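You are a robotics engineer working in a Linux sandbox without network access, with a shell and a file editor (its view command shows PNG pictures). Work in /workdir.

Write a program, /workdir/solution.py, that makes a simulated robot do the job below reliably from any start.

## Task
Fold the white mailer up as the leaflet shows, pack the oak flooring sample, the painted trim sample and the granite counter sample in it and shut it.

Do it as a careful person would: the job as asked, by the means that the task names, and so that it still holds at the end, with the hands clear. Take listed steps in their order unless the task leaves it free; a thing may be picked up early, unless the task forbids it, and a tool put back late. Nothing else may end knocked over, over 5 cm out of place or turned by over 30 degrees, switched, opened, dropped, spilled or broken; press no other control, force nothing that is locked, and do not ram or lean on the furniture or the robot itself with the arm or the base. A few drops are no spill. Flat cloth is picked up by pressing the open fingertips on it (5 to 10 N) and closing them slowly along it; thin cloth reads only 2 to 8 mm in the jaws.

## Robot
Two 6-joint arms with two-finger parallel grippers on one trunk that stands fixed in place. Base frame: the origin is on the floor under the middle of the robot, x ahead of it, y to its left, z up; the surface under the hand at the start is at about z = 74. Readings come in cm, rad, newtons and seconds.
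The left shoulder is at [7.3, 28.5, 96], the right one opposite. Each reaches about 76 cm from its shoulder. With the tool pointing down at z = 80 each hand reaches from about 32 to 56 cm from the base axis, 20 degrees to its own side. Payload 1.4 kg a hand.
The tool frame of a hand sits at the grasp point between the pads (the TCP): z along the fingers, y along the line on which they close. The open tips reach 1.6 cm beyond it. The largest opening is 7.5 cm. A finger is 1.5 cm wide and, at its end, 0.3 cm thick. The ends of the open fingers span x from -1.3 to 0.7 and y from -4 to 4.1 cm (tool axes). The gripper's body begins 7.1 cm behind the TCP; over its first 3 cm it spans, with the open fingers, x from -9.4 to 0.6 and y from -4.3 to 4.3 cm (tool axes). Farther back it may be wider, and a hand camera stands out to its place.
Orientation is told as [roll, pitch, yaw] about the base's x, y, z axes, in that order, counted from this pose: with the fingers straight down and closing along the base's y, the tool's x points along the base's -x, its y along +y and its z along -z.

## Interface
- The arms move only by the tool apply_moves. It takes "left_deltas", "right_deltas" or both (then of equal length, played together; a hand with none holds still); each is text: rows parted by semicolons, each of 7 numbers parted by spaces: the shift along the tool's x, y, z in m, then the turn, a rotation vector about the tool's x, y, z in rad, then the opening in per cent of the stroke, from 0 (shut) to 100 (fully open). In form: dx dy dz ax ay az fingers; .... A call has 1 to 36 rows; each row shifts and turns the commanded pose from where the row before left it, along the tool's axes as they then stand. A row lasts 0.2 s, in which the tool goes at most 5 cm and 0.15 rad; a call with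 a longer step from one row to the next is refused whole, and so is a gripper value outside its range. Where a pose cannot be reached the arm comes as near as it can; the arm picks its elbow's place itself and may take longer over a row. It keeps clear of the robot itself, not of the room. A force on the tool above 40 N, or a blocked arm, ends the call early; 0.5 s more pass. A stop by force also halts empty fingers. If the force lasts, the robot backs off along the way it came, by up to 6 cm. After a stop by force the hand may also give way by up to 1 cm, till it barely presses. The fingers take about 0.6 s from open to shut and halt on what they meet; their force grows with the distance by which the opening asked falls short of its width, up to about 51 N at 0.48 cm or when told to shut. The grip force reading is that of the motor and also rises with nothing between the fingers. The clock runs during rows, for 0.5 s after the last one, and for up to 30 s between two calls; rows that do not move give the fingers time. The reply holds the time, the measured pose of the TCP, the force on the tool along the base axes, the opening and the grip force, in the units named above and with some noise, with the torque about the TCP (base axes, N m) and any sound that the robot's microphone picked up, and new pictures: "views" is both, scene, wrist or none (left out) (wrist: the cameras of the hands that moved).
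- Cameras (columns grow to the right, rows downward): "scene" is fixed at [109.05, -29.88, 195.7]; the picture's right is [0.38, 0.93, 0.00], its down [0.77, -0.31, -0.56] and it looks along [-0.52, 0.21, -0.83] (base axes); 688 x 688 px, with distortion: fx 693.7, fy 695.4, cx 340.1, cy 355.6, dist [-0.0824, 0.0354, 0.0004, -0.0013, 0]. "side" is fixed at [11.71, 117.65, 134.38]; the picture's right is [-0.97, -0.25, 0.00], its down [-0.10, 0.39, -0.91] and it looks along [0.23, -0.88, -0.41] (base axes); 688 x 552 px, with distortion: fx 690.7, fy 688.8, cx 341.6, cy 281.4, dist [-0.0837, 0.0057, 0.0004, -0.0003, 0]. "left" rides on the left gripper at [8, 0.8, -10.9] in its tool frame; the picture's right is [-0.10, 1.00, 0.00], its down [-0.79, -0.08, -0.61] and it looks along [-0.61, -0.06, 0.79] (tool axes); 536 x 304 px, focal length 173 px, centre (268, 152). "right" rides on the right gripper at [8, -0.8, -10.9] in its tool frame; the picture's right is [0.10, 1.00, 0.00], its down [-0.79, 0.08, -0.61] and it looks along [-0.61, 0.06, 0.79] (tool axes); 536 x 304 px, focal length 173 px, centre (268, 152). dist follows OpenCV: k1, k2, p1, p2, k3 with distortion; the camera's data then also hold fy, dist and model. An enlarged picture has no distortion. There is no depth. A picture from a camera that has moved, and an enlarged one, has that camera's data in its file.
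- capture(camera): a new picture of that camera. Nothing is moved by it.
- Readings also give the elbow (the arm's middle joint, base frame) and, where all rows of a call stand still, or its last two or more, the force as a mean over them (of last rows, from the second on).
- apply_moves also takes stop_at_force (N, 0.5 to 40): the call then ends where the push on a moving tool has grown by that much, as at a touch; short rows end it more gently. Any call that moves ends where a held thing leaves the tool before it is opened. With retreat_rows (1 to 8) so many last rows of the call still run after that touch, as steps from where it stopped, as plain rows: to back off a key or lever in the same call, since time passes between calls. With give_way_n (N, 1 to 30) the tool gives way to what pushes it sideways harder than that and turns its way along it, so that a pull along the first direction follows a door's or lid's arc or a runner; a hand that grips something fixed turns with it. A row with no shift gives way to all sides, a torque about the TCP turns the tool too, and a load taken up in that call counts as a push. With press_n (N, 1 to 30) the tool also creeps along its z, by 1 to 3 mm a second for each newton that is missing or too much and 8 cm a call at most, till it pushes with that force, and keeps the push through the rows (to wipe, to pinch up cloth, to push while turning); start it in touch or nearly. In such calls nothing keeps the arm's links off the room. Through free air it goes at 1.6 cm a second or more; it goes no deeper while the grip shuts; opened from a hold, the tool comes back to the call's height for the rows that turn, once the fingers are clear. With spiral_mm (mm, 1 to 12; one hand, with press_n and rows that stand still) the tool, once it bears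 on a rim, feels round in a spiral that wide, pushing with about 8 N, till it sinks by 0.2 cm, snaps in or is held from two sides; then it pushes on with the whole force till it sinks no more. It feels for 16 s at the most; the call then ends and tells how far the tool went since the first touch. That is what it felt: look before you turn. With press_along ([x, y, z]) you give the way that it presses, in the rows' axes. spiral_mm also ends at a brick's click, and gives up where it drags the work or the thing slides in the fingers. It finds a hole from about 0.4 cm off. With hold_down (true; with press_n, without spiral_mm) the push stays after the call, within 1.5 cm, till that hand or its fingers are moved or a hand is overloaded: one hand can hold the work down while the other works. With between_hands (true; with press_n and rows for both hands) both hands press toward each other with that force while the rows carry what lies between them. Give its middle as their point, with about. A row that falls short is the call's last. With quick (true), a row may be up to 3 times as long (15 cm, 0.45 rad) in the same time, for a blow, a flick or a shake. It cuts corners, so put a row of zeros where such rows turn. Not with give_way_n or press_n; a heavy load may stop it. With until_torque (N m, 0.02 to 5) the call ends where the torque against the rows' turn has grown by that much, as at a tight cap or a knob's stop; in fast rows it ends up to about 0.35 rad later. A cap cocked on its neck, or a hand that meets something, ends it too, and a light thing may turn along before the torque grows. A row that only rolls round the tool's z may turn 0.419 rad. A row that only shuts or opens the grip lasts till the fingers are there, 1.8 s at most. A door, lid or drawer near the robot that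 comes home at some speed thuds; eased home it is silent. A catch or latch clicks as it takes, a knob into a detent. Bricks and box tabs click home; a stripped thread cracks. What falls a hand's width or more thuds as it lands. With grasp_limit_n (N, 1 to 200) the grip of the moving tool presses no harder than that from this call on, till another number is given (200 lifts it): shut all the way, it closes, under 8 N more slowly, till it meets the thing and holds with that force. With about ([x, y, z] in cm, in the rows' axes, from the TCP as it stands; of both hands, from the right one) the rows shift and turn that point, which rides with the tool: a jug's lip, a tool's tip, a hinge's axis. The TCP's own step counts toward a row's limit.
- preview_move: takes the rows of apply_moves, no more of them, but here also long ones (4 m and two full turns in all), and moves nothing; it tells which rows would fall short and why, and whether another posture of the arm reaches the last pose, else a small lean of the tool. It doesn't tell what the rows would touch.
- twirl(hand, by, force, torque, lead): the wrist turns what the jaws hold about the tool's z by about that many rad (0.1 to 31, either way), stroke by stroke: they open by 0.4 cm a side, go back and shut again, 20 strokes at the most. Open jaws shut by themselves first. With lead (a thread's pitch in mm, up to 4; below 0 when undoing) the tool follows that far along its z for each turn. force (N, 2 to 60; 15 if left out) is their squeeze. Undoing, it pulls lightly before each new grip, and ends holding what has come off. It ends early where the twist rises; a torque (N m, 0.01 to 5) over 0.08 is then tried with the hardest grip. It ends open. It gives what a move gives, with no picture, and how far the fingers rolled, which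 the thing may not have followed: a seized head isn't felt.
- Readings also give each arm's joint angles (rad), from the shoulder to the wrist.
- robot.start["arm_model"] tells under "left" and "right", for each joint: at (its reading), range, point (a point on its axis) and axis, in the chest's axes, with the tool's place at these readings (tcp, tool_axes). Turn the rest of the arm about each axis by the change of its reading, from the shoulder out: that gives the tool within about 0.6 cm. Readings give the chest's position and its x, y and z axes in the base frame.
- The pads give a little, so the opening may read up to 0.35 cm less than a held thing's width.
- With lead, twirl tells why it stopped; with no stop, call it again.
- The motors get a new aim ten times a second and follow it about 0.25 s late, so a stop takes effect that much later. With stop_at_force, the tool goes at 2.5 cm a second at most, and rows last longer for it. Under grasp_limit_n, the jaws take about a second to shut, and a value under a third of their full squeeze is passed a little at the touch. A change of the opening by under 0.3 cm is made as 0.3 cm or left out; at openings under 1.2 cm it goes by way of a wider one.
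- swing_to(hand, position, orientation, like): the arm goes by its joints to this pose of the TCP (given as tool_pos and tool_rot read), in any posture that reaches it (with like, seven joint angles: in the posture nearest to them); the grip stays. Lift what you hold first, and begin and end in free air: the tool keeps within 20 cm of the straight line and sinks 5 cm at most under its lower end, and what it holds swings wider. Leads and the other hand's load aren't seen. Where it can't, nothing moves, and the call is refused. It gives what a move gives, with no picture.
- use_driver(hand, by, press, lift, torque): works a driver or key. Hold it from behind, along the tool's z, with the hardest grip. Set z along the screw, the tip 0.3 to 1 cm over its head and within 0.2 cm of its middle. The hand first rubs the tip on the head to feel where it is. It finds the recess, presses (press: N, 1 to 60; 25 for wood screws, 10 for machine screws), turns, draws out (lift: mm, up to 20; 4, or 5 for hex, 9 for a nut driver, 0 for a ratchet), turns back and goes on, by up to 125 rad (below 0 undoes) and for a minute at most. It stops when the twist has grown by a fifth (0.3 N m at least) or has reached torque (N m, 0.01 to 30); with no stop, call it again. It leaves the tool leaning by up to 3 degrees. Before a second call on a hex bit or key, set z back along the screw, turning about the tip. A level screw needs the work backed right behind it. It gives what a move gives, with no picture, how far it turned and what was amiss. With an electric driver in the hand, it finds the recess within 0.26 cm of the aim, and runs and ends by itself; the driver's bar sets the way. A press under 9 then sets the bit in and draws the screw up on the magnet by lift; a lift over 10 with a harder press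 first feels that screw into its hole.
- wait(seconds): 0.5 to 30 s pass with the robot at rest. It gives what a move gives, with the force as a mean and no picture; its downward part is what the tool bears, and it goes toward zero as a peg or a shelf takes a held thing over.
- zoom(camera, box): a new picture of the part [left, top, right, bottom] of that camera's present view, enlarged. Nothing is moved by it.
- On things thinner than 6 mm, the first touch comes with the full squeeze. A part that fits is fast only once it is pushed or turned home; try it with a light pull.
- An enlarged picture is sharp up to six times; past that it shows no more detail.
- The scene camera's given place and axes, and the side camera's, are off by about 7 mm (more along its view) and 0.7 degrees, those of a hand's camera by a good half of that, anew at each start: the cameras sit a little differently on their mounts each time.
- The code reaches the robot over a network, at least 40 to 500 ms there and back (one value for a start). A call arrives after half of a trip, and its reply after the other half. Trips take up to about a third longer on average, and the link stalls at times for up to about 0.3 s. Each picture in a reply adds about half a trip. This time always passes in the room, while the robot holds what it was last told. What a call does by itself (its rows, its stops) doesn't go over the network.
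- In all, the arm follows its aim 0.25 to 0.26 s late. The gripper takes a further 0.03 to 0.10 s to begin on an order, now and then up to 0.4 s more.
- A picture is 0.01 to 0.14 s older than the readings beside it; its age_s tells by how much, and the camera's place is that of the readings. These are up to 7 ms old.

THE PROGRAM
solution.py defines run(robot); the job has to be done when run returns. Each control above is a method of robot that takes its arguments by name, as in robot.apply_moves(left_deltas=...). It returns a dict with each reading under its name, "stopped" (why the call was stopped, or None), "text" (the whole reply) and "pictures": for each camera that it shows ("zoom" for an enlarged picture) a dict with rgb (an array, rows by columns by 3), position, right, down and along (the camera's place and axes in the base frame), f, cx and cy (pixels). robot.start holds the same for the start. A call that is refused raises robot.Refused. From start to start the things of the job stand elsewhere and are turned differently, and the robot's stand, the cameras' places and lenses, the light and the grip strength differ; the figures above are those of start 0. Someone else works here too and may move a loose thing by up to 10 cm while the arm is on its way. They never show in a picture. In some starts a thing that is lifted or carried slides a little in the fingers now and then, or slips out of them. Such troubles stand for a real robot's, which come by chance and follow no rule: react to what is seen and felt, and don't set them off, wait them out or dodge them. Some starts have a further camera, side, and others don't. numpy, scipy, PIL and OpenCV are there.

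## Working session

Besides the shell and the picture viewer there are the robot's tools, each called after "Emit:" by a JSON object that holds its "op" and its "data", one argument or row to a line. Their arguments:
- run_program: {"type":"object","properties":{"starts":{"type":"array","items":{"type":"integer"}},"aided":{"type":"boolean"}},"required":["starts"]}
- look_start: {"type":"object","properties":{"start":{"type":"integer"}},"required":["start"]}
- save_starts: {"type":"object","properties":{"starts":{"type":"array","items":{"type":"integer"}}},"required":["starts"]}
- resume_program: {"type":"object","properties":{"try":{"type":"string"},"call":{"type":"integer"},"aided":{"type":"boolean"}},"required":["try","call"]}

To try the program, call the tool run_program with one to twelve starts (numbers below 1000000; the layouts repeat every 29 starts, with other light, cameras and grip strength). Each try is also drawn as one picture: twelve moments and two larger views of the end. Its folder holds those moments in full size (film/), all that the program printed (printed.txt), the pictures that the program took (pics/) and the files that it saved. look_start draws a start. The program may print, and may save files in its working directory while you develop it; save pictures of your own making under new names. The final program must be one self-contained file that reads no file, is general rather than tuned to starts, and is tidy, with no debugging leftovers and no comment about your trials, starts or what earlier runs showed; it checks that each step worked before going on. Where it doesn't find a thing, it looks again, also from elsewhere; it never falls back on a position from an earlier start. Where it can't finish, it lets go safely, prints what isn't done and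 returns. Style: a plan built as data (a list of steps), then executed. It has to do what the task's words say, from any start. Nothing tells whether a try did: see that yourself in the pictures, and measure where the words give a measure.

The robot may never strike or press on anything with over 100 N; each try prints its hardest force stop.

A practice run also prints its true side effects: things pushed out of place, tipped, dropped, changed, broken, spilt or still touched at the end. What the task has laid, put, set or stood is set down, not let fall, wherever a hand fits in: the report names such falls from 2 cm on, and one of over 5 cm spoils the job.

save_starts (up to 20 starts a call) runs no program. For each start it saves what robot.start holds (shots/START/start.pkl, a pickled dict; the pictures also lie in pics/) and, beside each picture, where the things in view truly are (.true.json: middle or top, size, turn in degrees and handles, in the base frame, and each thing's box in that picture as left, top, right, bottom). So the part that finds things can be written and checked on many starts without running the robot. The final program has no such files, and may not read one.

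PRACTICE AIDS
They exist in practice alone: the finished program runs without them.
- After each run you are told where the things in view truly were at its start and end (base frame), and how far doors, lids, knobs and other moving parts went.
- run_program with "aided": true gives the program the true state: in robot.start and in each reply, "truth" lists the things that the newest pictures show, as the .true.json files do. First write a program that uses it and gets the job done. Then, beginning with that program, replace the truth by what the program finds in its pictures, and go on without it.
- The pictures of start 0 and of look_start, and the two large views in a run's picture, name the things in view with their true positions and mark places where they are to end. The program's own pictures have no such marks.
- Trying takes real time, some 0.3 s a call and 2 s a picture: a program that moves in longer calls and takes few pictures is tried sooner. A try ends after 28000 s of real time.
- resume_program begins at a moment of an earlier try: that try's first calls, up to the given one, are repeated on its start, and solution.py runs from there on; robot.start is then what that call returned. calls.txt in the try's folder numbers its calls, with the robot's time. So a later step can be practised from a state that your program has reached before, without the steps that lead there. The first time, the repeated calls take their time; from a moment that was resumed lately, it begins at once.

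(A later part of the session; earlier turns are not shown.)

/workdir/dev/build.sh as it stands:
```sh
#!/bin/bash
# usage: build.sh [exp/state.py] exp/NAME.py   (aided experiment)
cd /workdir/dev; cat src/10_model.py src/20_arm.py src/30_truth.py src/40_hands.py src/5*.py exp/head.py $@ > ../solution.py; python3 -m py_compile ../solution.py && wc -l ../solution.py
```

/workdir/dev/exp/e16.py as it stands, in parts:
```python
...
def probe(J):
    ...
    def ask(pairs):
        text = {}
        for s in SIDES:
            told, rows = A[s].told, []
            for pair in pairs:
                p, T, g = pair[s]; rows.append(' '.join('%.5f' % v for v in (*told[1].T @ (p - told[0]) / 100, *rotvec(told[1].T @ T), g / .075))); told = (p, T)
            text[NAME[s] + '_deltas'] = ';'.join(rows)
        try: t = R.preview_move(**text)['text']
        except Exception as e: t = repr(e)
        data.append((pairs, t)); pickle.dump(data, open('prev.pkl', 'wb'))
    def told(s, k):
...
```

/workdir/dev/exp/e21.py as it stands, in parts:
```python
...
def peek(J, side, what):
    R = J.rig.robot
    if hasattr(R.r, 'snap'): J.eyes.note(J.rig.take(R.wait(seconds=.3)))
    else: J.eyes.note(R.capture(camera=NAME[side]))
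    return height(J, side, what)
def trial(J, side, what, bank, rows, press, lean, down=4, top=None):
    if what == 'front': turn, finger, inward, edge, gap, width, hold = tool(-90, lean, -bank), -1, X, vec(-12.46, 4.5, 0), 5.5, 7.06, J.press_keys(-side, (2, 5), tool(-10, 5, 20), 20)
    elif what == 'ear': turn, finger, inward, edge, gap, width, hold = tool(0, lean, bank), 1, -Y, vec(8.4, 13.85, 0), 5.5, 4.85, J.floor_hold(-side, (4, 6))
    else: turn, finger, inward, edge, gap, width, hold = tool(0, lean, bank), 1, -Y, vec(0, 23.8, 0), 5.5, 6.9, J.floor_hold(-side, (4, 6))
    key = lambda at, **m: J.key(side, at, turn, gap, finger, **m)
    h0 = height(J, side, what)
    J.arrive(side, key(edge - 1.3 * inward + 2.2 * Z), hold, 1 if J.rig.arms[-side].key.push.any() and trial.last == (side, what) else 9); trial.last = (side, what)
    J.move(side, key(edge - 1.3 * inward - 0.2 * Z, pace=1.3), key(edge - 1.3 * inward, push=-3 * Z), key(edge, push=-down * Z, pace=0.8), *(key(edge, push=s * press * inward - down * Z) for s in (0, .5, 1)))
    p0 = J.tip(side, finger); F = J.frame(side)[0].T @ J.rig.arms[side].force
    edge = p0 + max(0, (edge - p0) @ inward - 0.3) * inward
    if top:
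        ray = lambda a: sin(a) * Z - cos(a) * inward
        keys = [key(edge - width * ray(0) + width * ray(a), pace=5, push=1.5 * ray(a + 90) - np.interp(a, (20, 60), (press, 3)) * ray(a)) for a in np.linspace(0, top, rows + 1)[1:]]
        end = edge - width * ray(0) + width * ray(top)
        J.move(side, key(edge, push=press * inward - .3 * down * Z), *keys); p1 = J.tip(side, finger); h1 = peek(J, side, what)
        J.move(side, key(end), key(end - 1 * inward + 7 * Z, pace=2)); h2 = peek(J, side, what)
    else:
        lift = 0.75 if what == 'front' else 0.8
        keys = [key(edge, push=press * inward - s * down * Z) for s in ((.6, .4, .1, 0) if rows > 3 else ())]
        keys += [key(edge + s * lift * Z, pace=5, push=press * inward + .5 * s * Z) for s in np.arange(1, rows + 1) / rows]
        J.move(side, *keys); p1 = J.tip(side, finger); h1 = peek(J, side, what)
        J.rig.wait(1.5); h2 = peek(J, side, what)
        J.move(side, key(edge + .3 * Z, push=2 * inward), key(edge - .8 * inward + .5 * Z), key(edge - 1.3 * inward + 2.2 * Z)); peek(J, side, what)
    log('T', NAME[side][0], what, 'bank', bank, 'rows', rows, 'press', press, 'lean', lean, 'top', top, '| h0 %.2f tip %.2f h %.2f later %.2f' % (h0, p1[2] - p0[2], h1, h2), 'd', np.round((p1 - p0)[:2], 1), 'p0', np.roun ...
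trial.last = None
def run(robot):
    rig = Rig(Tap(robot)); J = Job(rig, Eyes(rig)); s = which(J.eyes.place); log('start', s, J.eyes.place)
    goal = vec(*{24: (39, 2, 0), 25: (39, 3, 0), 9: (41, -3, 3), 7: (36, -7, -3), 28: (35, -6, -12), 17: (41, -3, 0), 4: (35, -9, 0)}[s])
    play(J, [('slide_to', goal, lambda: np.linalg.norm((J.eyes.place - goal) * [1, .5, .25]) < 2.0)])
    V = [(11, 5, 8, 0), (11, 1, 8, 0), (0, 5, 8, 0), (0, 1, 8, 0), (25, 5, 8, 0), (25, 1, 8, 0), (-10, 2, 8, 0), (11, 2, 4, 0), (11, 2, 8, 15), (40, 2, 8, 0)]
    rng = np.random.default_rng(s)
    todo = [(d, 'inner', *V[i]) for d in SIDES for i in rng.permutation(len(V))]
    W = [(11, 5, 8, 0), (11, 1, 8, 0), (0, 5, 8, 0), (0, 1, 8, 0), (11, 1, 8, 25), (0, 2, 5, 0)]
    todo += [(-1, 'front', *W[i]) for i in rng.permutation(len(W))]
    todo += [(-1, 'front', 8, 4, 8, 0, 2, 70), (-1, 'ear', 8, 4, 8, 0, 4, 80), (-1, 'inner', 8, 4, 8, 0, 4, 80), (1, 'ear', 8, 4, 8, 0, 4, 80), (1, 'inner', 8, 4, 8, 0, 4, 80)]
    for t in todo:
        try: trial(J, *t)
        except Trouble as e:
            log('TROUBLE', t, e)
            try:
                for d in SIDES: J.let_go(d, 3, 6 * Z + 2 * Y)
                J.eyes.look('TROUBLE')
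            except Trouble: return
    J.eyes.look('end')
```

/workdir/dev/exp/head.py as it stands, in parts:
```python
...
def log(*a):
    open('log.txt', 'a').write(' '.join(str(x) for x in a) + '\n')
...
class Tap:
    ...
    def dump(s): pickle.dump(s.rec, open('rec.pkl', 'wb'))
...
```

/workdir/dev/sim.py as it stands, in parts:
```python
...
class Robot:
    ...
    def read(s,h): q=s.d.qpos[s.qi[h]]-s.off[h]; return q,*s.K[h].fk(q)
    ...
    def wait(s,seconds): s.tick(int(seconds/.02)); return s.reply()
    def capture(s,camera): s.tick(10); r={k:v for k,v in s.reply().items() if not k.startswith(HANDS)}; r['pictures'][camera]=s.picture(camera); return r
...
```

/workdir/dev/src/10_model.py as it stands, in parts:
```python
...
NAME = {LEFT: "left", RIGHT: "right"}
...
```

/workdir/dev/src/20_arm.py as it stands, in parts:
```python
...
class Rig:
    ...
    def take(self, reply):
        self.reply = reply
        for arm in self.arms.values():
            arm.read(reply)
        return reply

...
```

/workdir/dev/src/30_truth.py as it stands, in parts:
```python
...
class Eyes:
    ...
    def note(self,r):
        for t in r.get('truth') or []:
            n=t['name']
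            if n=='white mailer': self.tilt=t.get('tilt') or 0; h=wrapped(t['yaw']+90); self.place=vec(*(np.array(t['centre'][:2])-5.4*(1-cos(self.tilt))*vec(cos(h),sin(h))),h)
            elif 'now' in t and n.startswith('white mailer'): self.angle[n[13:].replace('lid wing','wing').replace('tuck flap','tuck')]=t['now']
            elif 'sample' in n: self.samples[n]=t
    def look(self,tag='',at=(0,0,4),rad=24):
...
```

```bash
cd /workdir/dev; sed -i "s/(11, 1, 8, 25), (0, 2, 5, 0)\]/(5, 2, 8, 0, 1.5), (20, 2, 8, 0, 1.5)]/; s/(-10, 2, 8, 0), (11, 2, 4, 0)/(11, 2, 8, 0, 1.5), (11, 2, 4, 0, 2)/; s/'lean', lean, 'top'/'lean', lean, 'down', down, 'top'/; s/J.press_keys(-side, (2, 5), tool(-10, 5, 20), 20)/J.press_keys(-side, (4.2, 5), tool(-10, 5, 24), 20)/" exp/e21.py; ./build.sh exp/e21.py; N=12 python3 pre.py 41 3.7 -1 26.3 | cut -c1-130
```

```text
854 ../solution.py
T r front bank 11 rows 1 press 8 lean 0 down 4 top None | h0 -0.02 tip 0.03 h 0.01 later 0.01 d [0.  0.1] p0 [-12.2   5.2  -0.6] F
T r front bank 0 rows 1 press 8 lean 0 down 4 top None | h0 -0.02 tip 0.66 h 0.63 later 0.66 d [0.8 0.9] p0 [-12.1   4.5   0.3] F 
T r front bank 20 rows 2 press 8 lean 0 down 1.5 top None | h0 -0.02 tip 0.02 h -0.02 later -0.02 d [0. 0.] p0 [-13.9   5.2  -0.5]
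T r front bank 5 rows 2 press 8 lean 0 down 1.5 top None | h0 -0.02 tip 0.79 h 0.77 later 0.80 d [0.8 0.9] p0 [-12.3   4.7   0. ] 
T r front bank 0 rows 5 press 8 lean 0 down 4 top None | h0 -0.02 tip 2.03 h -0.02 later -0.02 d [ 5.  -1.3] p0 [-10.1   4.1   0.3
T r front bank 11 rows 5 press 8 lean 0 down 4 top None | h0 -0.02 tip 0.94 h 0.90 later 0.94 d [0.9 1.1] p0 [-12.3   4.7   0.1] F
T r front bank 8 rows 4 press 8 lean 0 down 2 top 70 | h0 -0.02 tip 6.32 h 1.93 later 1.93 d [ 5.5 -0.1] p0 [-12.3   4.5   0. ] F 
T r ear bank 8 rows 4 press 8 lean 0 down 4 top 80 | h0 -0.01 tip 3.74 h -0.01 later -0.01 d [-1.8 -5.3] p0 [ 5.3 12.3  0.4] F [-5
T r inner bank 8 rows 4 press 8 lean 0 down 4 top 80 | h0 -0.04 tip 6.97 h 6.85 later 4.47 d [-0.3 -5.6] p0 [ 0.1 23.8  0. ] F [8.
T l ear bank 8 rows 4 press 8 lean 0 down 4 top 80 | h0 0.01 tip 4.87 h 4.76 later 3.13 d [-0.  -3.8] p0 [ 8.3 13.8  0. ] F [-5. 1
T l inner bank 8 rows 4 press 8 lean 0 down 4 top 80 | h0 -0.04 tip 6.82 h 6.73 later 4.34 d [-0.3 -5.2] p0 [-0.2 23.8  0. ] F [-4
1 end          t317 [41.6  0.8 20. ] tilt 0 fw=16 lbe=40 lwt=11 liw=29 rwt=13 riw=27 
{'el': (13.0, 'rw1', 'lelb', 209.8), 'hh': (0.1, 'lrail', 'rnbase', 250.3), 'beam': (2.8, 'rw2', 'beam', 229.3)}
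```

Emit:
{"op": "run_program", "data": {
  "starts": [24,28,9,7,25,17],
  "aided": true
}}

```text
start 24: the program crashed; ended at 21 s after 10 calls; force stops 0; side effects: sample box is still touched; sample box left inner is still touched; picture: runs/020_start24/film.png
truly, at the start (base frame, cm): white mailer middle [41.0, 3.7, 74.1], turned -91.0 degrees; oak flooring sample middle [59.3, 35.6, 74.8], turned -178.0 degrees; white mailer inside top [41.4, 3.7, 74.3], turned -91.0 degrees; painted trim sample middle [62.5, -27.6, 74.8], turned 48.0 degrees; granite counter sample middle [37.4, -31.6, 74.8], turned -91.0 degrees; white mailer right front ear middle [32.0, -7.5, 74.1], turned to -0.0 degrees (shut 90.0, open 0.0); white mailer right wall top middle [40.7, -13.0, 74.1], turned to 0.0 degrees (shut 90.0, open 0.0); white mailer right inner wall middle [40.7, -16.9, 74.1], turned to 0.0 degrees (shut 90.0, open 0.0); white mailer right outer wall middle [40.8, -9.2, 74.1], turned to -0.0 degrees (shut 90.0, open 0.0); white mailer front wall middle [32.0, 3.9, 74.1], turned to 0.0 degrees (shut 90.0, open 0.0); white mailer left front ear middle [32.3, 15.3, 74.1], turned to -0.0 degrees (shut 90.0, open 0.0); white mailer right back ear middle [49.6, -7.8, 74.1], turned to 0.0 degrees (shut 90.0, open 0.0); white mailer left outer wall middle [41.1, 16.6, 74.1], turned to -0.0 degrees (shut 90.0, open 0.0); white mailer left wall top middle [41.2, 20.5, 74.1], turned to 0.0 degrees (shut 90.0, open 0.0); white mailer left inner wall middle [41.2, 24.3, 74.1], turned to 0.0 degrees (shut 90.0, open 0.0); white mailer back wall middle [49.9, 3.6, 74.1], turned to -0.0 degrees (shut 90.0, open 0.0)
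truly, at the end (base frame, cm): white mailer middle [39.7, 2.4, 74.1], turned -90.0 degrees; oak flooring sample middle [59.3, 35.6, 74.8], turned -178.0 degrees; white mailer inside top [40.1, 2.4, 74.3], turned -90.0 degrees; painted trim sample middle [62.5, -27.6, 74.8], turned 48.0 degrees; granite counter sample middle [37.4, -31.6, 74.8], turned -91.0 degrees; white mailer left inner wall middle [39.5, 23.0, 74.7], turned to 2.3 degrees (shut 90.0, open 0.0); white mailer left wall top middle [39.6, 19.2, 74.3], turned to 2.3 degrees (shut 90.0, open 0.0); white mailer right back ear middle [48.5, -8.9, 74.2], turned to 0.0 degrees (shut 90.0, open 0.0); white mailer right outer wall middle [39.7, -10.5, 74.2], turned to 0.0 degrees (shut 90.0, open 0.0); white mailer back wall middle [48.6, 2.5, 74.2], turned to 0.0 degrees (shut 90.0, open 0.0); white mailer left outer wall middle [39.6, 15.3, 74.2], turned to 1.1 degrees (shut 90.0, open 0.0); white mailer right wall top middle [39.8, -14.3, 74.2], turned to 0.1 degrees (shut 90.0, open 0.0); white mailer right front ear middle [30.9, -9.0, 74.2], turned to 0.0 degrees (shut 90.0, open 0.0); white mailer left front ear middle [30.8, 13.8, 74.2], turned to 0.0 degrees (shut 90.0, open 0.0); white mailer left back ear middle [48.4, 13.9, 74.2], turned to 0.0 degrees (shut 90.0, open 0.0); white mailer front wall middle [30.7, 2.4, 74.2], turned to 0.0 degrees (shut 90.0, open 0.0)
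truly, parts that move: white mailer right front ear turns from 90 (shut) to 0 (open) degrees: -0 at the start, -0 to -0 on the way, 0 at the end; white mailer right wall top turns from 90 (shut) to 0 (open) degrees: 0 at the start, 0 to 0.1 on the way, 0.1 at the end; white mailer right inner wall turns from 90 (shut) to 0 (open) degrees: 0 at the start, 0 to 0 on the way, 0 at the end; white mailer right outer wall turns from 90 (shut) to 0 (open) degrees: -0 at the start, -0 to -0 on the way, 0 at the end; white mailer front wall turns from 90 (shut) to 0 (open) degrees: 0 at the start, 0 to 0 on the way, 0 at the end; white mailer left front ear turns from 90 (shut) to 0 (open) degrees: -0 at the start, -0 to -0 on the way, 0 at the end; white mailer right back ear turns from 90 (shut) to 0 (open) degrees: 0 at the start, 0 to 0 on the way, 0 at the end; white mailer left outer wall turns from 90 (shut) to 0 (open) degrees: -0 at the start, -0 to 1.1 on the way, 1.1 at the end
Traceback (most recent call last):
  File "solution.py", line 847, in run
    try: trial(J, *t)
         ~~~~~^^^^^^^
  File "solution.py", line 831, in trial
    J.move(side, *keys); p1 = J.tip(side, finger); h1 = peek(J, side, what)
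                                                        ~~~~^^^^^^^^^^^^^^^
  File "solution.py", line 808, in peek
    if hasattr(R.r, 'snap'): J.eyes.note(J.rig.take(R.wait(seconds=.3)))
                                                    ~~~~~~^^^^^^^^^^^^
  File "solution.py", line 765, in call
    r = f(**kw); s.n += 1; s.keep(name, kw, r)
Refused: 0.3 is not a number from 0.5 to 30

start 28: the program crashed; ended at 19 s after 10 calls; force stops 0; side effects: sample box is still touched; picture: runs/020_start28/film.png
truly, at the start (base frame, cm): white mailer middle [34.7, -6.1, 74.1], turned -115.0 degrees; oak flooring sample middle [43.5, 27.8, 74.8], turned -19.0 degrees; white mailer inside top [35.1, -6.2, 74.3], turned -115.0 degrees; painted trim sample middle [48.1, -52.7, 74.8], turned -165.0 degrees; granite counter sample middle [55.3, -31.8, 74.8], turned 76.0 degrees; white mailer front wall middle [26.6, -2.3, 74.1], turned to 0.0 degrees (shut 90.0, open 0.0); white mailer right back ear middle [37.9, -20.1, 74.1], turned to 0.0 degrees (shut 90.0, open 0.0); white mailer left front ear middle [31.4, 8.0, 74.1], turned to -0.0 degrees (shut 90.0, open 0.0); white mailer right lid wing middle [46.3, -23.3, 74.1], turned to 0.0 degrees (shut 90.0, open 0.0); white mailer right wall top middle [27.7, -21.3, 74.1], turned to 0.0 degrees (shut 90.0, open 0.0); white mailer right outer wall middle [29.3, -17.8, 74.1], turned to -0.0 degrees (shut 90.0, open 0.0); white mailer right inner wall middle [26.1, -24.8, 74.1], turned to 0.0 degrees (shut 90.0, open 0.0); white mailer left outer wall middle [40.1, 5.7, 74.1], turned to -0.0 degrees (shut 90.0, open 0.0); white mailer left wall top middle [41.7, 9.2, 74.1], turned to 0.0 degrees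 (shut 90.0, open 0.0); white mailer right front ear middle [21.9, -12.7, 74.1], turned to -0.0 degrees (shut 90.0, open 0.0); white mailer back wall middle [42.8, -9.8, 74.1], turned to -0.0 degrees (shut 90.0, open 0.0)
truly, at the end (base frame, cm): white mailer middle [34.5, -5.7, 74.1], turned -107.0 degrees; oak flooring sample middle [43.5, 27.8, 74.8], turned -19.0 degrees; white mailer inside top [34.9, -5.9, 74.3], turned -107.0 degrees; painted trim sample middle [48.1, -52.7, 74.8], turned -165.0 degrees; granite counter sample middle [55.3, -31.8, 74.8], turned 76.0 degrees; white mailer left inner wall middle [40.4, 14.0, 74.2], turned to -0.0 degrees (shut 90.0, open 0.0); white mailer left wall top middle [39.3, 10.3, 74.2], turned to -0.0 degrees (shut 90.0, open 0.0); white mailer right back ear middle [39.7, -19.2, 74.2], turned to 0.0 degrees (shut 90.0, open 0.0); white mailer right outer wall middle [30.8, -18.1, 74.2], turned to 0.0 degrees (shut 90.0, open 0.0); white mailer left outer wall middle [38.2, 6.6, 74.2], turned to 0.0 degrees (shut 90.0, open 0.0); white mailer back wall middle [43.1, -8.3, 74.2], turned to 0.0 degrees (shut 90.0, open 0.0); white mailer right wall top middle [29.7, -21.8, 74.2], turned to 0.1 degrees (shut 90.0, open 0.0); white mailer left front ear middle [29.3, 7.7, 74.2], turned to 0.0 degrees (shut 90.0, open 0.0); white mailer left back ear middle [46.2, 2.7, 74.2], turned to 0.0 degrees (shut 90.0, open 0.0); white mailer right front ear middle [22.8, -14.1, 74.2], turned to 0.0 degrees (shut 90.0, open 0.0); white mailer front wall middle [25.9, -3.2, 74.2], turned to 0.0 degrees (shut 90.0, open 0.0)
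truly, parts that move: white mailer front wall turns from 90 (shut) to 0 (open) degrees: 0 at the start, 0 to 0 on the way, 0 at the end; white mailer right back ear turns from 90 (shut) to 0 (open) degrees: 0 at the start, 0 to 0 on the way, 0 at the end; white mailer left front ear turns from 90 (shut) to 0 (open) degrees: -0 at the start, -0 to -0 on the way, 0 at the end; white mailer right lid wing turns from 90 (shut) to 0 (open) degrees: 0 at the start, 0 to 0 on the way, 0 at the end; white mailer right wall top turns from 90 (shut) to 0 (open) degrees: 0 at the start, 0 to 0.1 on the way, 0.1 at the end; white mailer right outer wall turns from 90 (shut) to 0 (open) degrees: -0 at the start, -0 to -0 on the way, 0 at the end; white mailer right inner wall turns from 90 (shut) to 0 (open) degrees: 0 at the start, 0 to 0 on the way, -0 at the end; white mailer left outer wall turns from 90 (shut) to 0 (open) degrees: -0 at the start, -0 to -0 on the way, 0 at the end
Traceback (most recent call last):
  File "solution.py", line 847, in run
    try: trial(J, *t)
         ~~~~~^^^^^^^
  File "solution.py", line 831, in trial
    J.move(side, *keys); p1 = J.tip(side, finger); h1 = peek(J, side, what)
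                                                        ~~~~^^^^^^^^^^^^^^^
  File "solution.py", line 808, in peek
    if hasattr(R.r, 'snap'): J.eyes.note(J.rig.take(R.wait(seconds=.3)))
                                                    ~~~~~~^^^^^^^^^^^^
  File "solution.py", line 765, in call
    r = f(**kw); s.n += 1; s.keep(name, kw, r)
Refused: 0.3 is not a number from 0.5 to 30

start 9: the program crashed; ended at 9 s after 5 calls; force stops 0; side effects: sample box is still touched; sample box left inner is still touched; picture: runs/020_start9/film.png
truly, at the start (base frame, cm): white mailer middle [42.3, -3.1, 74.1], turned -82.0 degrees; oak flooring sample middle [51.6, 42.6, 74.8], turned 155.0 degrees; white mailer inside top [42.7, -3.1, 74.3], turned -82.0 degrees; painted trim sample middle [63.4, -22.9, 74.8], turned -78.0 degrees; granite counter sample middle [66.3, -35.2, 74.8], turned -69.0 degrees; white mailer right front ear middle [35.1, -15.6, 74.1], turned to -0.0 degrees (shut 90.0, open 0.0); white mailer right wall top middle [44.5, -19.7, 74.1], turned to 0.0 degrees (shut 90.0, open 0.0); white mailer left front ear middle [32.0, 7.0, 74.1], turned to -0.0 degrees (shut 90.0, open 0.0); white mailer right inner wall middle [45.0, -23.5, 74.1], turned to 0.0 degrees (shut 90.0, open 0.0); white mailer right outer wall middle [44.0, -15.9, 74.1], turned to -0.0 degrees (shut 90.0, open 0.0); white mailer left wall top middle [40.0, 13.5, 74.1], turned to 0.0 degrees (shut 90.0, open 0.0); white mailer left inner wall middle [39.5, 17.3, 74.1], turned to 0.0 degrees (shut 90.0, open 0.0); white mailer left outer wall middle [40.6, 9.7, 74.1], turned to -0.0 degrees (shut 90.0, open 0.0); white mailer front wall middle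 [33.4, -4.3, 74.1], turned to -0.0 degrees (shut 90.0, open 0.0); white mailer right back ear middle [52.5, -13.2, 74.1], turned to 0.0 degrees (shut 90.0, open 0.0); white mailer left back ear middle [49.5, 9.4, 74.1], turned to 0.0 degrees (shut 90.0, open 0.0)
truly, at the end (base frame, cm): white mailer middle [42.3, -3.1, 74.1], turned -82.0 degrees; oak flooring sample middle [51.6, 42.6, 74.8], turned 155.0 degrees; white mailer inside top [42.7, -3.1, 74.3], turned -82.0 degrees; painted trim sample middle [63.4, -22.9, 74.8], turned -78.0 degrees; granite counter sample middle [66.3, -35.2, 74.8], turned -69.0 degrees; white mailer left inner wall middle [39.5, 17.3, 75.0], turned to 2.3 degrees (shut 90.0, open 0.0); white mailer left wall top middle [40.0, 13.5, 74.5], turned to 2.6 degrees (shut 90.0, open 0.0); white mailer right back ear middle [52.5, -13.2, 74.1], turned to 0.0 degrees (shut 90.0, open 0.0); white mailer right outer wall middle [44.0, -15.9, 74.1], turned to 0.0 degrees (shut 90.0, open 0.0); white mailer back wall middle [51.2, -1.9, 74.1], turned to 0.0 degrees (shut 90.0, open 0.0); white mailer left outer wall middle [40.6, 9.7, 74.3], turned to 2.9 degrees (shut 90.0, open 0.0); white mailer right wall top middle [44.5, -19.7, 74.2], turned to -0.0 degrees (shut 90.0, open 0.0); white mailer right front ear middle [35.1, -15.6, 74.1], turned to 0.0 degrees (shut 90.0, open 0.0); white mailer left front ear middle [32.0, 7.0, 74.2], turned to -0.0 degrees (shut 90.0, open 0.0); white mailer left back ear middle [49.5, 9.4, 74.2], turned to -0.0 degrees (shut 90.0, open 0.0); white mailer right inner wall middle [45.0, -23.5, 74.2], turned to -0.0 degrees (shut 90.0, open 0.0)
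truly, parts that move: white mailer right front ear turns from 90 (shut) to 0 (open) degrees: -0 at the start, -0 to -0 on the way, 0 at the end; white mailer right wall top turns from 90 (shut) to 0 (open) degrees: 0 at the start, 0 to 0 on the way, -0 at the end; white mailer left front ear turns from 90 (shut) to 0 (open) degrees: -0 at the start, -0 to -0 on the way, -0 at the end; white mailer right inner wall turns from 90 (shut) to 0 (open) degrees: 0 at the start, 0 to 0 on the way, -0 at the end; white mailer right outer wall turns from 90 (shut) to 0 (open) degrees: -0 at the start, -0 to -0 on the way, 0 at the end; white mailer left wall top turns from 90 (shut) to 0 (open) degrees: 0 at the start, 0 to 2.6 on the way, 2.6 at the end; white mailer left inner wall turns from 90 (shut) to 0 (open) degrees: 0 at the start, 0 to 2.3 on the way, 2.3 at the end; white mailer left outer wall turns from 90 (shut) to 0 (open) degrees: -0 at the start, -0 to 2.9 on the way, 2.9 at the end
Traceback (most recent call last):
  File "solution.py", line 847, in run
    try: trial(J, *t)
         ~~~~~^^^^^^^
  File "solution.py", line 831, in trial
    J.move(side, *keys); p1 = J.tip(side, finger); h1 = peek(J, side, what)
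                                                        ~~~~^^^^^^^^^^^^^^^
  File "solution.py", line 808, in peek
    if hasattr(R.r, 'snap'): J.eyes.note(J.rig.take(R.wait(seconds=.3)))
                                                    ~~~~~~^^^^^^^^^^^^
  File "solution.py", line 765, in call
    r = f(**kw); s.n += 1; s.keep(name, kw, r)
Refused: 0.3 is not a number from 0.5 to 30

start 7: the program crashed; ended at 9 s after 5 calls; force stops 0; side effects: sample box is still touched; sample box left inner is still touched; picture: runs/020_start7/film.png
truly, at the start (base frame, cm): white mailer middle [36.2, -7.3, 74.1], turned -95.0 degrees; oak flooring sample middle [52.5, 18.7, 74.8], turned -169.0 degrees; white mailer inside top [36.6, -7.4, 74.3], turned -95.0 degrees; painted trim sample middle [49.7, -33.7, 74.8], turned -134.0 degrees; granite counter sample middle [33.1, -37.6, 74.8], turned 133.0 degrees; white mailer left front ear middle [28.5, 4.8, 74.1], turned to -0.0 degrees (shut 90.0, open 0.0); white mailer front wall middle [27.3, -6.5, 74.1], turned to 0.0 degrees (shut 90.0, open 0.0); white mailer left outer wall middle [37.4, 5.5, 74.1], turned to -0.0 degrees (shut 90.0, open 0.0); white mailer right inner wall middle [34.3, -27.9, 74.1], turned to 0.0 degrees (shut 90.0, open 0.0); white mailer left wall top middle [37.8, 9.4, 74.1], turned to 0.0 degrees (shut 90.0, open 0.0); white mailer right wall top middle [34.6, -24.0, 74.1], turned to 0.0 degrees (shut 90.0, open 0.0); white mailer right outer wall middle [35.0, -20.2, 74.1], turned to -0.0 degrees (shut 90.0, open 0.0); white mailer left inner wall middle [38.2, 13.2, 74.1], turned to 0.0 degrees (shut 90.0, open 0.0); white mailer right back ear middle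 [43.9, -19.5, 74.1], turned to 0.0 degrees (shut 90.0, open 0.0); white mailer right front ear middle [26.4, -17.8, 74.1], turned to -0.0 degrees (shut 90.0, open 0.0); white mailer left back ear middle [46.1, 3.2, 74.1], turned to 0.0 degrees (shut 90.0, open 0.0)
truly, at the end (base frame, cm): white mailer middle [36.2, -7.5, 74.1], turned -95.0 degrees; oak flooring sample middle [52.5, 18.7, 74.8], turned -169.0 degrees; white mailer inside top [36.6, -7.5, 74.3], turned -95.0 degrees; painted trim sample middle [49.7, -33.7, 74.8], turned -134.0 degrees; granite counter sample middle [33.1, -37.6, 74.8], turned 133.0 degrees; white mailer left inner wall middle [38.1, 13.0, 75.0], turned to 3.2 degrees (shut 90.0, open 0.0); white mailer left wall top middle [37.7, 9.3, 74.4], turned to 3.3 degrees (shut 90.0, open 0.0); white mailer right back ear middle [43.9, -19.6, 74.2], turned to 0.0 degrees (shut 90.0, open 0.0); white mailer right outer wall middle [35.0, -20.3, 74.2], turned to 0.0 degrees (shut 90.0, open 0.0); white mailer back wall middle [45.1, -8.3, 74.2], turned to 0.0 degrees (shut 90.0, open 0.0); white mailer left outer wall middle [37.4, 5.4, 74.3], turned to 1.9 degrees (shut 90.0, open 0.0); white mailer right wall top middle [34.7, -24.2, 74.2], turned to -0.0 degrees (shut 90.0, open 0.0); white mailer left front ear middle [28.5, 4.7, 74.2], turned to 0.0 degrees (shut 90.0, open 0.0); white mailer right front ear middle [26.4, -18.0, 74.2], turned to 0.0 degrees (shut 90.0, open 0.0); white mailer front wall middle [27.3, -6.6, 74.2], turned to 0.0 degrees (shut 90.0, open 0.0); white mailer left back ear middle [46.0, 3.1, 74.2], turned to 0.0 degrees (shut 90.0, open 0.0)
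truly, parts that move: white mailer left front ear turns from 90 (shut) to 0 (open) degrees: -0 at the start, -0 to -0 on the way, 0 at the end; white mailer front wall turns from 90 (shut) to 0 (open) degrees: 0 at the start, 0 to 0 on the way, 0 at the end; white mailer left outer wall turns from 90 (shut) to 0 (open) degrees: -0 at the start, -0 to 1.9 on the way, 1.9 at the end; white mailer right inner wall turns from 90 (shut) to 0 (open) degrees: 0 at the start, 0 to 0 on the way, 0 at the end; white mailer left wall top turns from 90 (shut) to 0 (open) degrees: 0 at the start, 0 to 3.3 on the way, 3.3 at the end; white mailer right wall top turns from 90 (shut) to 0 (open) degrees: 0 at the start, 0 to 0 on the way, -0 at the end; white mailer right outer wall turns from 90 (shut) to 0 (open) degrees: -0 at the start, -0 to -0 on the way, 0 at the end; white mailer left inner wall turns from 90 (shut) to 0 (open) degrees: 0 at the start, 0 to 3.2 on the way, 3.2 at the end
Traceback (most recent call last):
  File "solution.py", line 847, in run
    try: trial(J, *t)
         ~~~~~^^^^^^^
  File "solution.py", line 831, in trial
    J.move(side, *keys); p1 = J.tip(side, finger); h1 = peek(J, side, what)
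                                                        ~~~~^^^^^^^^^^^^^^^
  File "solution.py", line 808, in peek
    if hasattr(R.r, 'snap'): J.eyes.note(J.rig.take(R.wait(seconds=.3)))
                                                    ~~~~~~^^^^^^^^^^^^
  File "solution.py", line 765, in call
    r = f(**kw); s.n += 1; s.keep(name, kw, r)
Refused: 0.3 is not a number from 0.5 to 30

start 25: the program crashed; ended at 18 s after 10 calls; force stops 0; side effects: sample box is still touched; picture: runs/020_start25/film.png
truly, at the start (base frame, cm): white mailer middle [39.4, 3.9, 74.1], turned -99.0 degrees; oak flooring sample middle [41.2, 39.4, 74.8], turned 143.0 degrees; white mailer inside top [39.8, 3.9, 74.3], turned -99.0 degrees; painted trim sample middle [52.7, -32.2, 74.8], turned 8.0 degrees; granite counter sample middle [55.7, -18.2, 74.8], turned 105.0 degrees; white mailer left front ear middle [32.4, 16.5, 74.1], turned to -0.0 degrees (shut 90.0, open 0.0); white mailer front wall middle [30.6, 5.2, 74.1], turned to 0.0 degrees (shut 90.0, open 0.0); white mailer left outer wall middle [41.3, 16.7, 74.1], turned to -0.0 degrees (shut 90.0, open 0.0); white mailer left wall top middle [41.9, 20.5, 74.1], turned to 0.0 degrees (shut 90.0, open 0.0); white mailer left inner wall middle [42.5, 24.3, 74.1], turned to 0.0 degrees (shut 90.0, open 0.0); white mailer right front ear middle [29.0, -6.0, 74.1], turned to -0.0 degrees (shut 90.0, open 0.0); white mailer left back ear middle [49.8, 13.9, 74.1], turned to 0.0 degrees (shut 90.0, open 0.0); white mailer back wall middle [48.3, 2.6, 74.1], turned to -0.0 degrees (shut 90.0, open 0.0); white mailer right outer wall middle [37.5, -8.8, 74.1], turned to -0.0 degrees (shut 90.0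, open 0.0); white mailer right wall top middle [36.9, -12.7, 74.1], turned to 0.0 degrees (shut 90.0, open 0.0); white mailer right back ear middle [46.4, -8.7, 74.1], turned to 0.0 degrees (shut 90.0, open 0.0)
truly, at the end (base frame, cm): white mailer middle [39.4, 3.0, 74.1], turned -91.0 degrees; oak flooring sample middle [41.2, 39.4, 74.8], turned 143.0 degrees; white mailer inside top [39.8, 3.0, 74.3], turned -91.0 degrees; painted trim sample middle [52.7, -32.2, 74.8], turned 8.0 degrees; granite counter sample middle [55.7, -18.2, 74.8], turned 105.0 degrees; white mailer left wall top middle [39.6, 19.8, 74.2], turned to -0.1 degrees (shut 90.0, open 0.0); white mailer left outer wall middle [39.6, 15.9, 74.2], turned to 0.0 degrees (shut 90.0, open 0.0); white mailer left inner wall middle [39.7, 23.6, 74.1], turned to 0.1 degrees (shut 90.0, open 0.0); white mailer right back ear middle [48.0, -8.6, 74.2], turned to 0.0 degrees (shut 90.0, open 0.0); white mailer right outer wall middle [39.2, -9.9, 74.1], turned to 0.0 degrees (shut 90.0, open 0.0); white mailer back wall middle [48.3, 2.8, 74.1], turned to 0.0 degrees (shut 90.0, open 0.0); white mailer left back ear middle [48.3, 14.2, 74.2], turned to 0.0 degrees (shut 90.0, open 0.0); white mailer right wall top middle [39.1, -13.8, 74.2], turned to 0.2 degrees (shut 90.0, open 0.0); white mailer left front ear middle [30.7, 14.5, 74.2], turned to 0.0 degrees (shut 90.0, open 0.0); white mailer right front ear middle [30.4, -8.3, 74.2], turned to 0.0 degrees (shut 90.0, open 0.0); white mailer right lid wing middle [56.9, -8.1, 74.2], turned to 0.0 degrees (shut 90.0, open 0.0)
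truly, parts that move: white mailer left front ear turns from 90 (shut) to 0 (open) degrees: -0 at the start, -0 to -0 on the way, 0 at the end; white mailer front wall turns from 90 (shut) to 0 (open) degrees: 0 at the start, 0 to 0 on the way, 0 at the end; white mailer left outer wall turns from 90 (shut) to 0 (open) degrees: -0 at the start, -0 to -0 on the way, 0 at the end; white mailer left wall top turns from 90 (shut) to 0 (open) degrees: 0 at the start, -0.1 to 0.1 on the way, -0.1 at the end; white mailer left inner wall turns from 90 (shut) to 0 (open) degrees: 0 at the start, 0 to 0.1 on the way, 0.1 at the end; white mailer right front ear turns from 90 (shut) to 0 (open) degrees: -0 at the start, -0 to -0 on the way, 0 at the end; white mailer left back ear turns from 90 (shut) to 0 (open) degrees: 0 at the start, 0 to 0 on the way, 0 at the end; white mailer back wall turns from 90 (shut) to 0 (open) degrees: -0 at the start, -0 to -0 on the way, 0 at the end
Traceback (most recent call last):
  File "solution.py", line 847, in run
    try: trial(J, *t)
         ~~~~~^^^^^^^
  File "solution.py", line 831, in trial
    J.move(side, *keys); p1 = J.tip(side, finger); h1 = peek(J, side, what)
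                                                        ~~~~^^^^^^^^^^^^^^^
  File "solution.py", line 808, in peek
    if hasattr(R.r, 'snap'): J.eyes.note(J.rig.take(R.wait(seconds=.3)))
                                                    ~~~~~~^^^^^^^^^^^^
  File "solution.py", line 765, in call
    r = f(**kw); s.n += 1; s.keep(name, kw, r)
Refused: 0.3 is not a number from 0.5 to 30

start 17: the program crashed; ended at 12 s after 5 calls; force stops 0; side effects: sample box is still touched; sample box left inner is still touched; picture: runs/020_start17/film.png
truly, at the start (base frame, cm): white mailer middle [42.9, -3.2, 74.1], turned -88.0 degrees; oak flooring sample middle [37.0, 31.7, 74.8], turned -17.0 degrees; white mailer inside top [43.3, -3.2, 74.3], turned -88.0 degrees; painted trim sample middle [42.6, -41.2, 74.8], turned -92.0 degrees; granite counter sample middle [56.5, -27.8, 74.8], turned -4.0 degrees; white mailer left front ear middle [33.6, 7.8, 74.1], turned to -0.0 degrees (shut 90.0, open 0.0); white mailer front wall middle [34.0, -3.6, 74.1], turned to 0.0 degrees (shut 90.0, open 0.0); white mailer left outer wall middle [42.3, 9.7, 74.1], turned to -0.0 degrees (shut 90.0, open 0.0); white mailer left wall top middle [42.1, 13.6, 74.1], turned to 0.0 degrees (shut 90.0, open 0.0); white mailer left inner wall middle [42.0, 17.4, 74.1], turned to 0.0 degrees (shut 90.0, open 0.0); white mailer right front ear middle [34.6, -15.0, 74.1], turned to -0.0 degrees (shut 90.0, open 0.0); white mailer left back ear middle [51.2, 8.6, 74.1], turned to 0.0 degrees (shut 90.0, open 0.0); white mailer back wall middle [51.8, -2.8, 74.1], turned to -0.0 degrees (shut 90.0, open 0.0); white mailer right outer wall middle [43.4, -16.1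, 74.1], turned to -0.0 degrees (shut 90.0, open 0.0); white mailer right wall top middle [43.6, -20.0, 74.1], turned to 0.0 degrees (shut 90.0, open 0.0); white mailer right back ear middle [52.2, -14.2, 74.1], turned to 0.0 degrees (shut 90.0, open 0.0)
truly, at the end (base frame, cm): white mailer middle [42.8, -3.4, 74.1], turned -87.0 degrees; oak flooring sample middle [37.0, 31.7, 74.8], turned -17.0 degrees; white mailer inside top [43.2, -3.3, 74.3], turned -87.0 degrees; painted trim sample middle [42.6, -41.2, 74.8], turned -92.0 degrees; granite counter sample middle [56.5, -27.8, 74.8], turned -4.0 degrees; white mailer left inner wall middle [41.7, 17.2, 74.7], turned to 2.8 degrees (shut 90.0, open 0.0); white mailer left wall top middle [41.9, 13.4, 74.3], turned to 2.8 degrees (shut 90.0, open 0.0); white mailer right back ear middle [52.2, -14.3, 74.2], turned to 0.0 degrees (shut 90.0, open 0.0); white mailer right outer wall middle [43.5, -16.2, 74.2], turned to 0.0 degrees (shut 90.0, open 0.0); white mailer back wall middle [51.8, -2.9, 74.1], turned to 0.0 degrees (shut 90.0, open 0.0); white mailer left outer wall middle [42.1, 9.5, 74.2], turned to 0.9 degrees (shut 90.0, open 0.0); white mailer right wall top middle [43.7, -20.1, 74.2], turned to -0.0 degrees (shut 90.0, open 0.0); white mailer right front ear middle [34.6, -15.2, 74.2], turned to 0.0 degrees (shut 90.0, open 0.0); white mailer right inner wall middle [43.9, -23.9, 74.2], turned to -0.0 degrees (shut 90.0, open 0.0); white mailer left back ear middle [51.0, 8.5, 74.2], turned to 0.0 degrees (shut 90.0, open 0.0); white mailer left front ear middle [33.4, 7.6, 74.2], turned to 0.0 degrees (shut 90.0, open 0.0)
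truly, parts that move: white mailer left front ear turns from 90 (shut) to 0 (open) degrees: -0 at the start, -0 to -0 on the way, 0 at the end; white mailer front wall turns from 90 (shut) to 0 (open) degrees: 0 at the start, 0 to 0 on the way, -0 at the end; white mailer left outer wall turns from 90 (shut) to 0 (open) degrees: -0 at the start, -0 to 0.9 on the way, 0.9 at the end; white mailer left wall top turns from 90 (shut) to 0 (open) degrees: 0 at the start, 0 to 2.8 on the way, 2.8 at the end; white mailer left inner wall turns from 90 (shut) to 0 (open) degrees: 0 at the start, 0 to 2.8 on the way, 2.8 at the end; white mailer right front ear turns from 90 (shut) to 0 (open) degrees: -0 at the start, -0 to -0 on the way, 0 at the end; white mailer left back ear turns from 90 (shut) to 0 (open) degrees: 0 at the start, 0 to 0 on the way, 0 at the end; white mailer back wall turns from 90 (shut) to 0 (open) degrees: -0 at the start, -0 to -0 on the way, 0 at the end
Traceback (most recent call last):
  File "solution.py", line 847, in run
    try: trial(J, *t)
         ~~~~~^^^^^^^
  File "solution.py", line 831, in trial
    J.move(side, *keys); p1 = J.tip(side, finger); h1 = peek(J, side, what)
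                                                        ~~~~^^^^^^^^^^^^^^^
  File "solution.py", line 808, in peek
    if hasattr(R.r, 'snap'): J.eyes.note(J.rig.take(R.wait(seconds=.3)))
                                                    ~~~~~~^^^^^^^^^^^^
  File "solution.py", line 765, in call
    r = f(**kw); s.n += 1; s.keep(name, kw, r)
Refused: 0.3 is not a number from 0.5 to 30
```

```bash
cd /workdir/dev; python3 - <<'E'
s=open('exp/e21.py').read()
s=s.replace("""    if hasattr(R.r, 'snap'): J.eyes.note(J.rig.take(R.wait(seconds=.3)))
    else: J.eyes.note(R.capture(camera=NAME[side]))""","""    J.eyes.note(R.capture(camera=NAME[side]))""")
s=s.replace("        except Trouble as e:\n            log('TROUBLE', t, e)","        except Exception as e:\n            log('TROUBLE', t, repr(e))")
s=s.replace("    J.eyes.look('end')","    J.eyes.look('end'); rig.robot.dump()")
open('exp/e21.py','w').write(s)
E
./build.sh exp/e21.py; N=5 python3 pre.py 41 3.7 -1 26.3 | cut -c1-130
```

```text
853 ../solution.py
T r ear bank 8 rows 4 press 8 lean 0 down 4 top 80 | h0 -0.01 tip 4.97 h 4.79 later 3.24 d [-0.  -4.3] p0 [ 8.2 13.8  0. ] F [-10.
T r inner bank 8 rows 4 press 8 lean 0 down 4 top 80 | h0 -0.05 tip 6.94 h 6.82 later 4.51 d [-0.4 -5.6] p0 [-0.1 23.8  0. ] F [-2
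T l ear bank 8 rows 4 press 8 lean 0 down 4 top 80 | h0 0.00 tip 4.88 h 4.77 later 3.14 d [-0.  -3.9] p0 [ 8.3 13.8  0. ] F [-6. 1
T l inner bank 8 rows 4 press 8 lean 0 down 4 top 80 | h0 -0.04 tip 6.86 h 6.76 later 4.35 d [-0.4 -5.3] p0 [-0.2 23.8  0. ] F [-4
1 end          t305 [38.9  1.4  5.4] tilt 0 fw=8 lbe=40 lwt=11 liw=29 rbe=42 rwt=11 riw=29 
{'el': (12.4, 'rw1', 'lelb', 264.6), 'hh': (2.3, 'lrail', 'rnbase', 243.3), 'beam': (2.1, 'rw2', 'beam', 222.7)}
```

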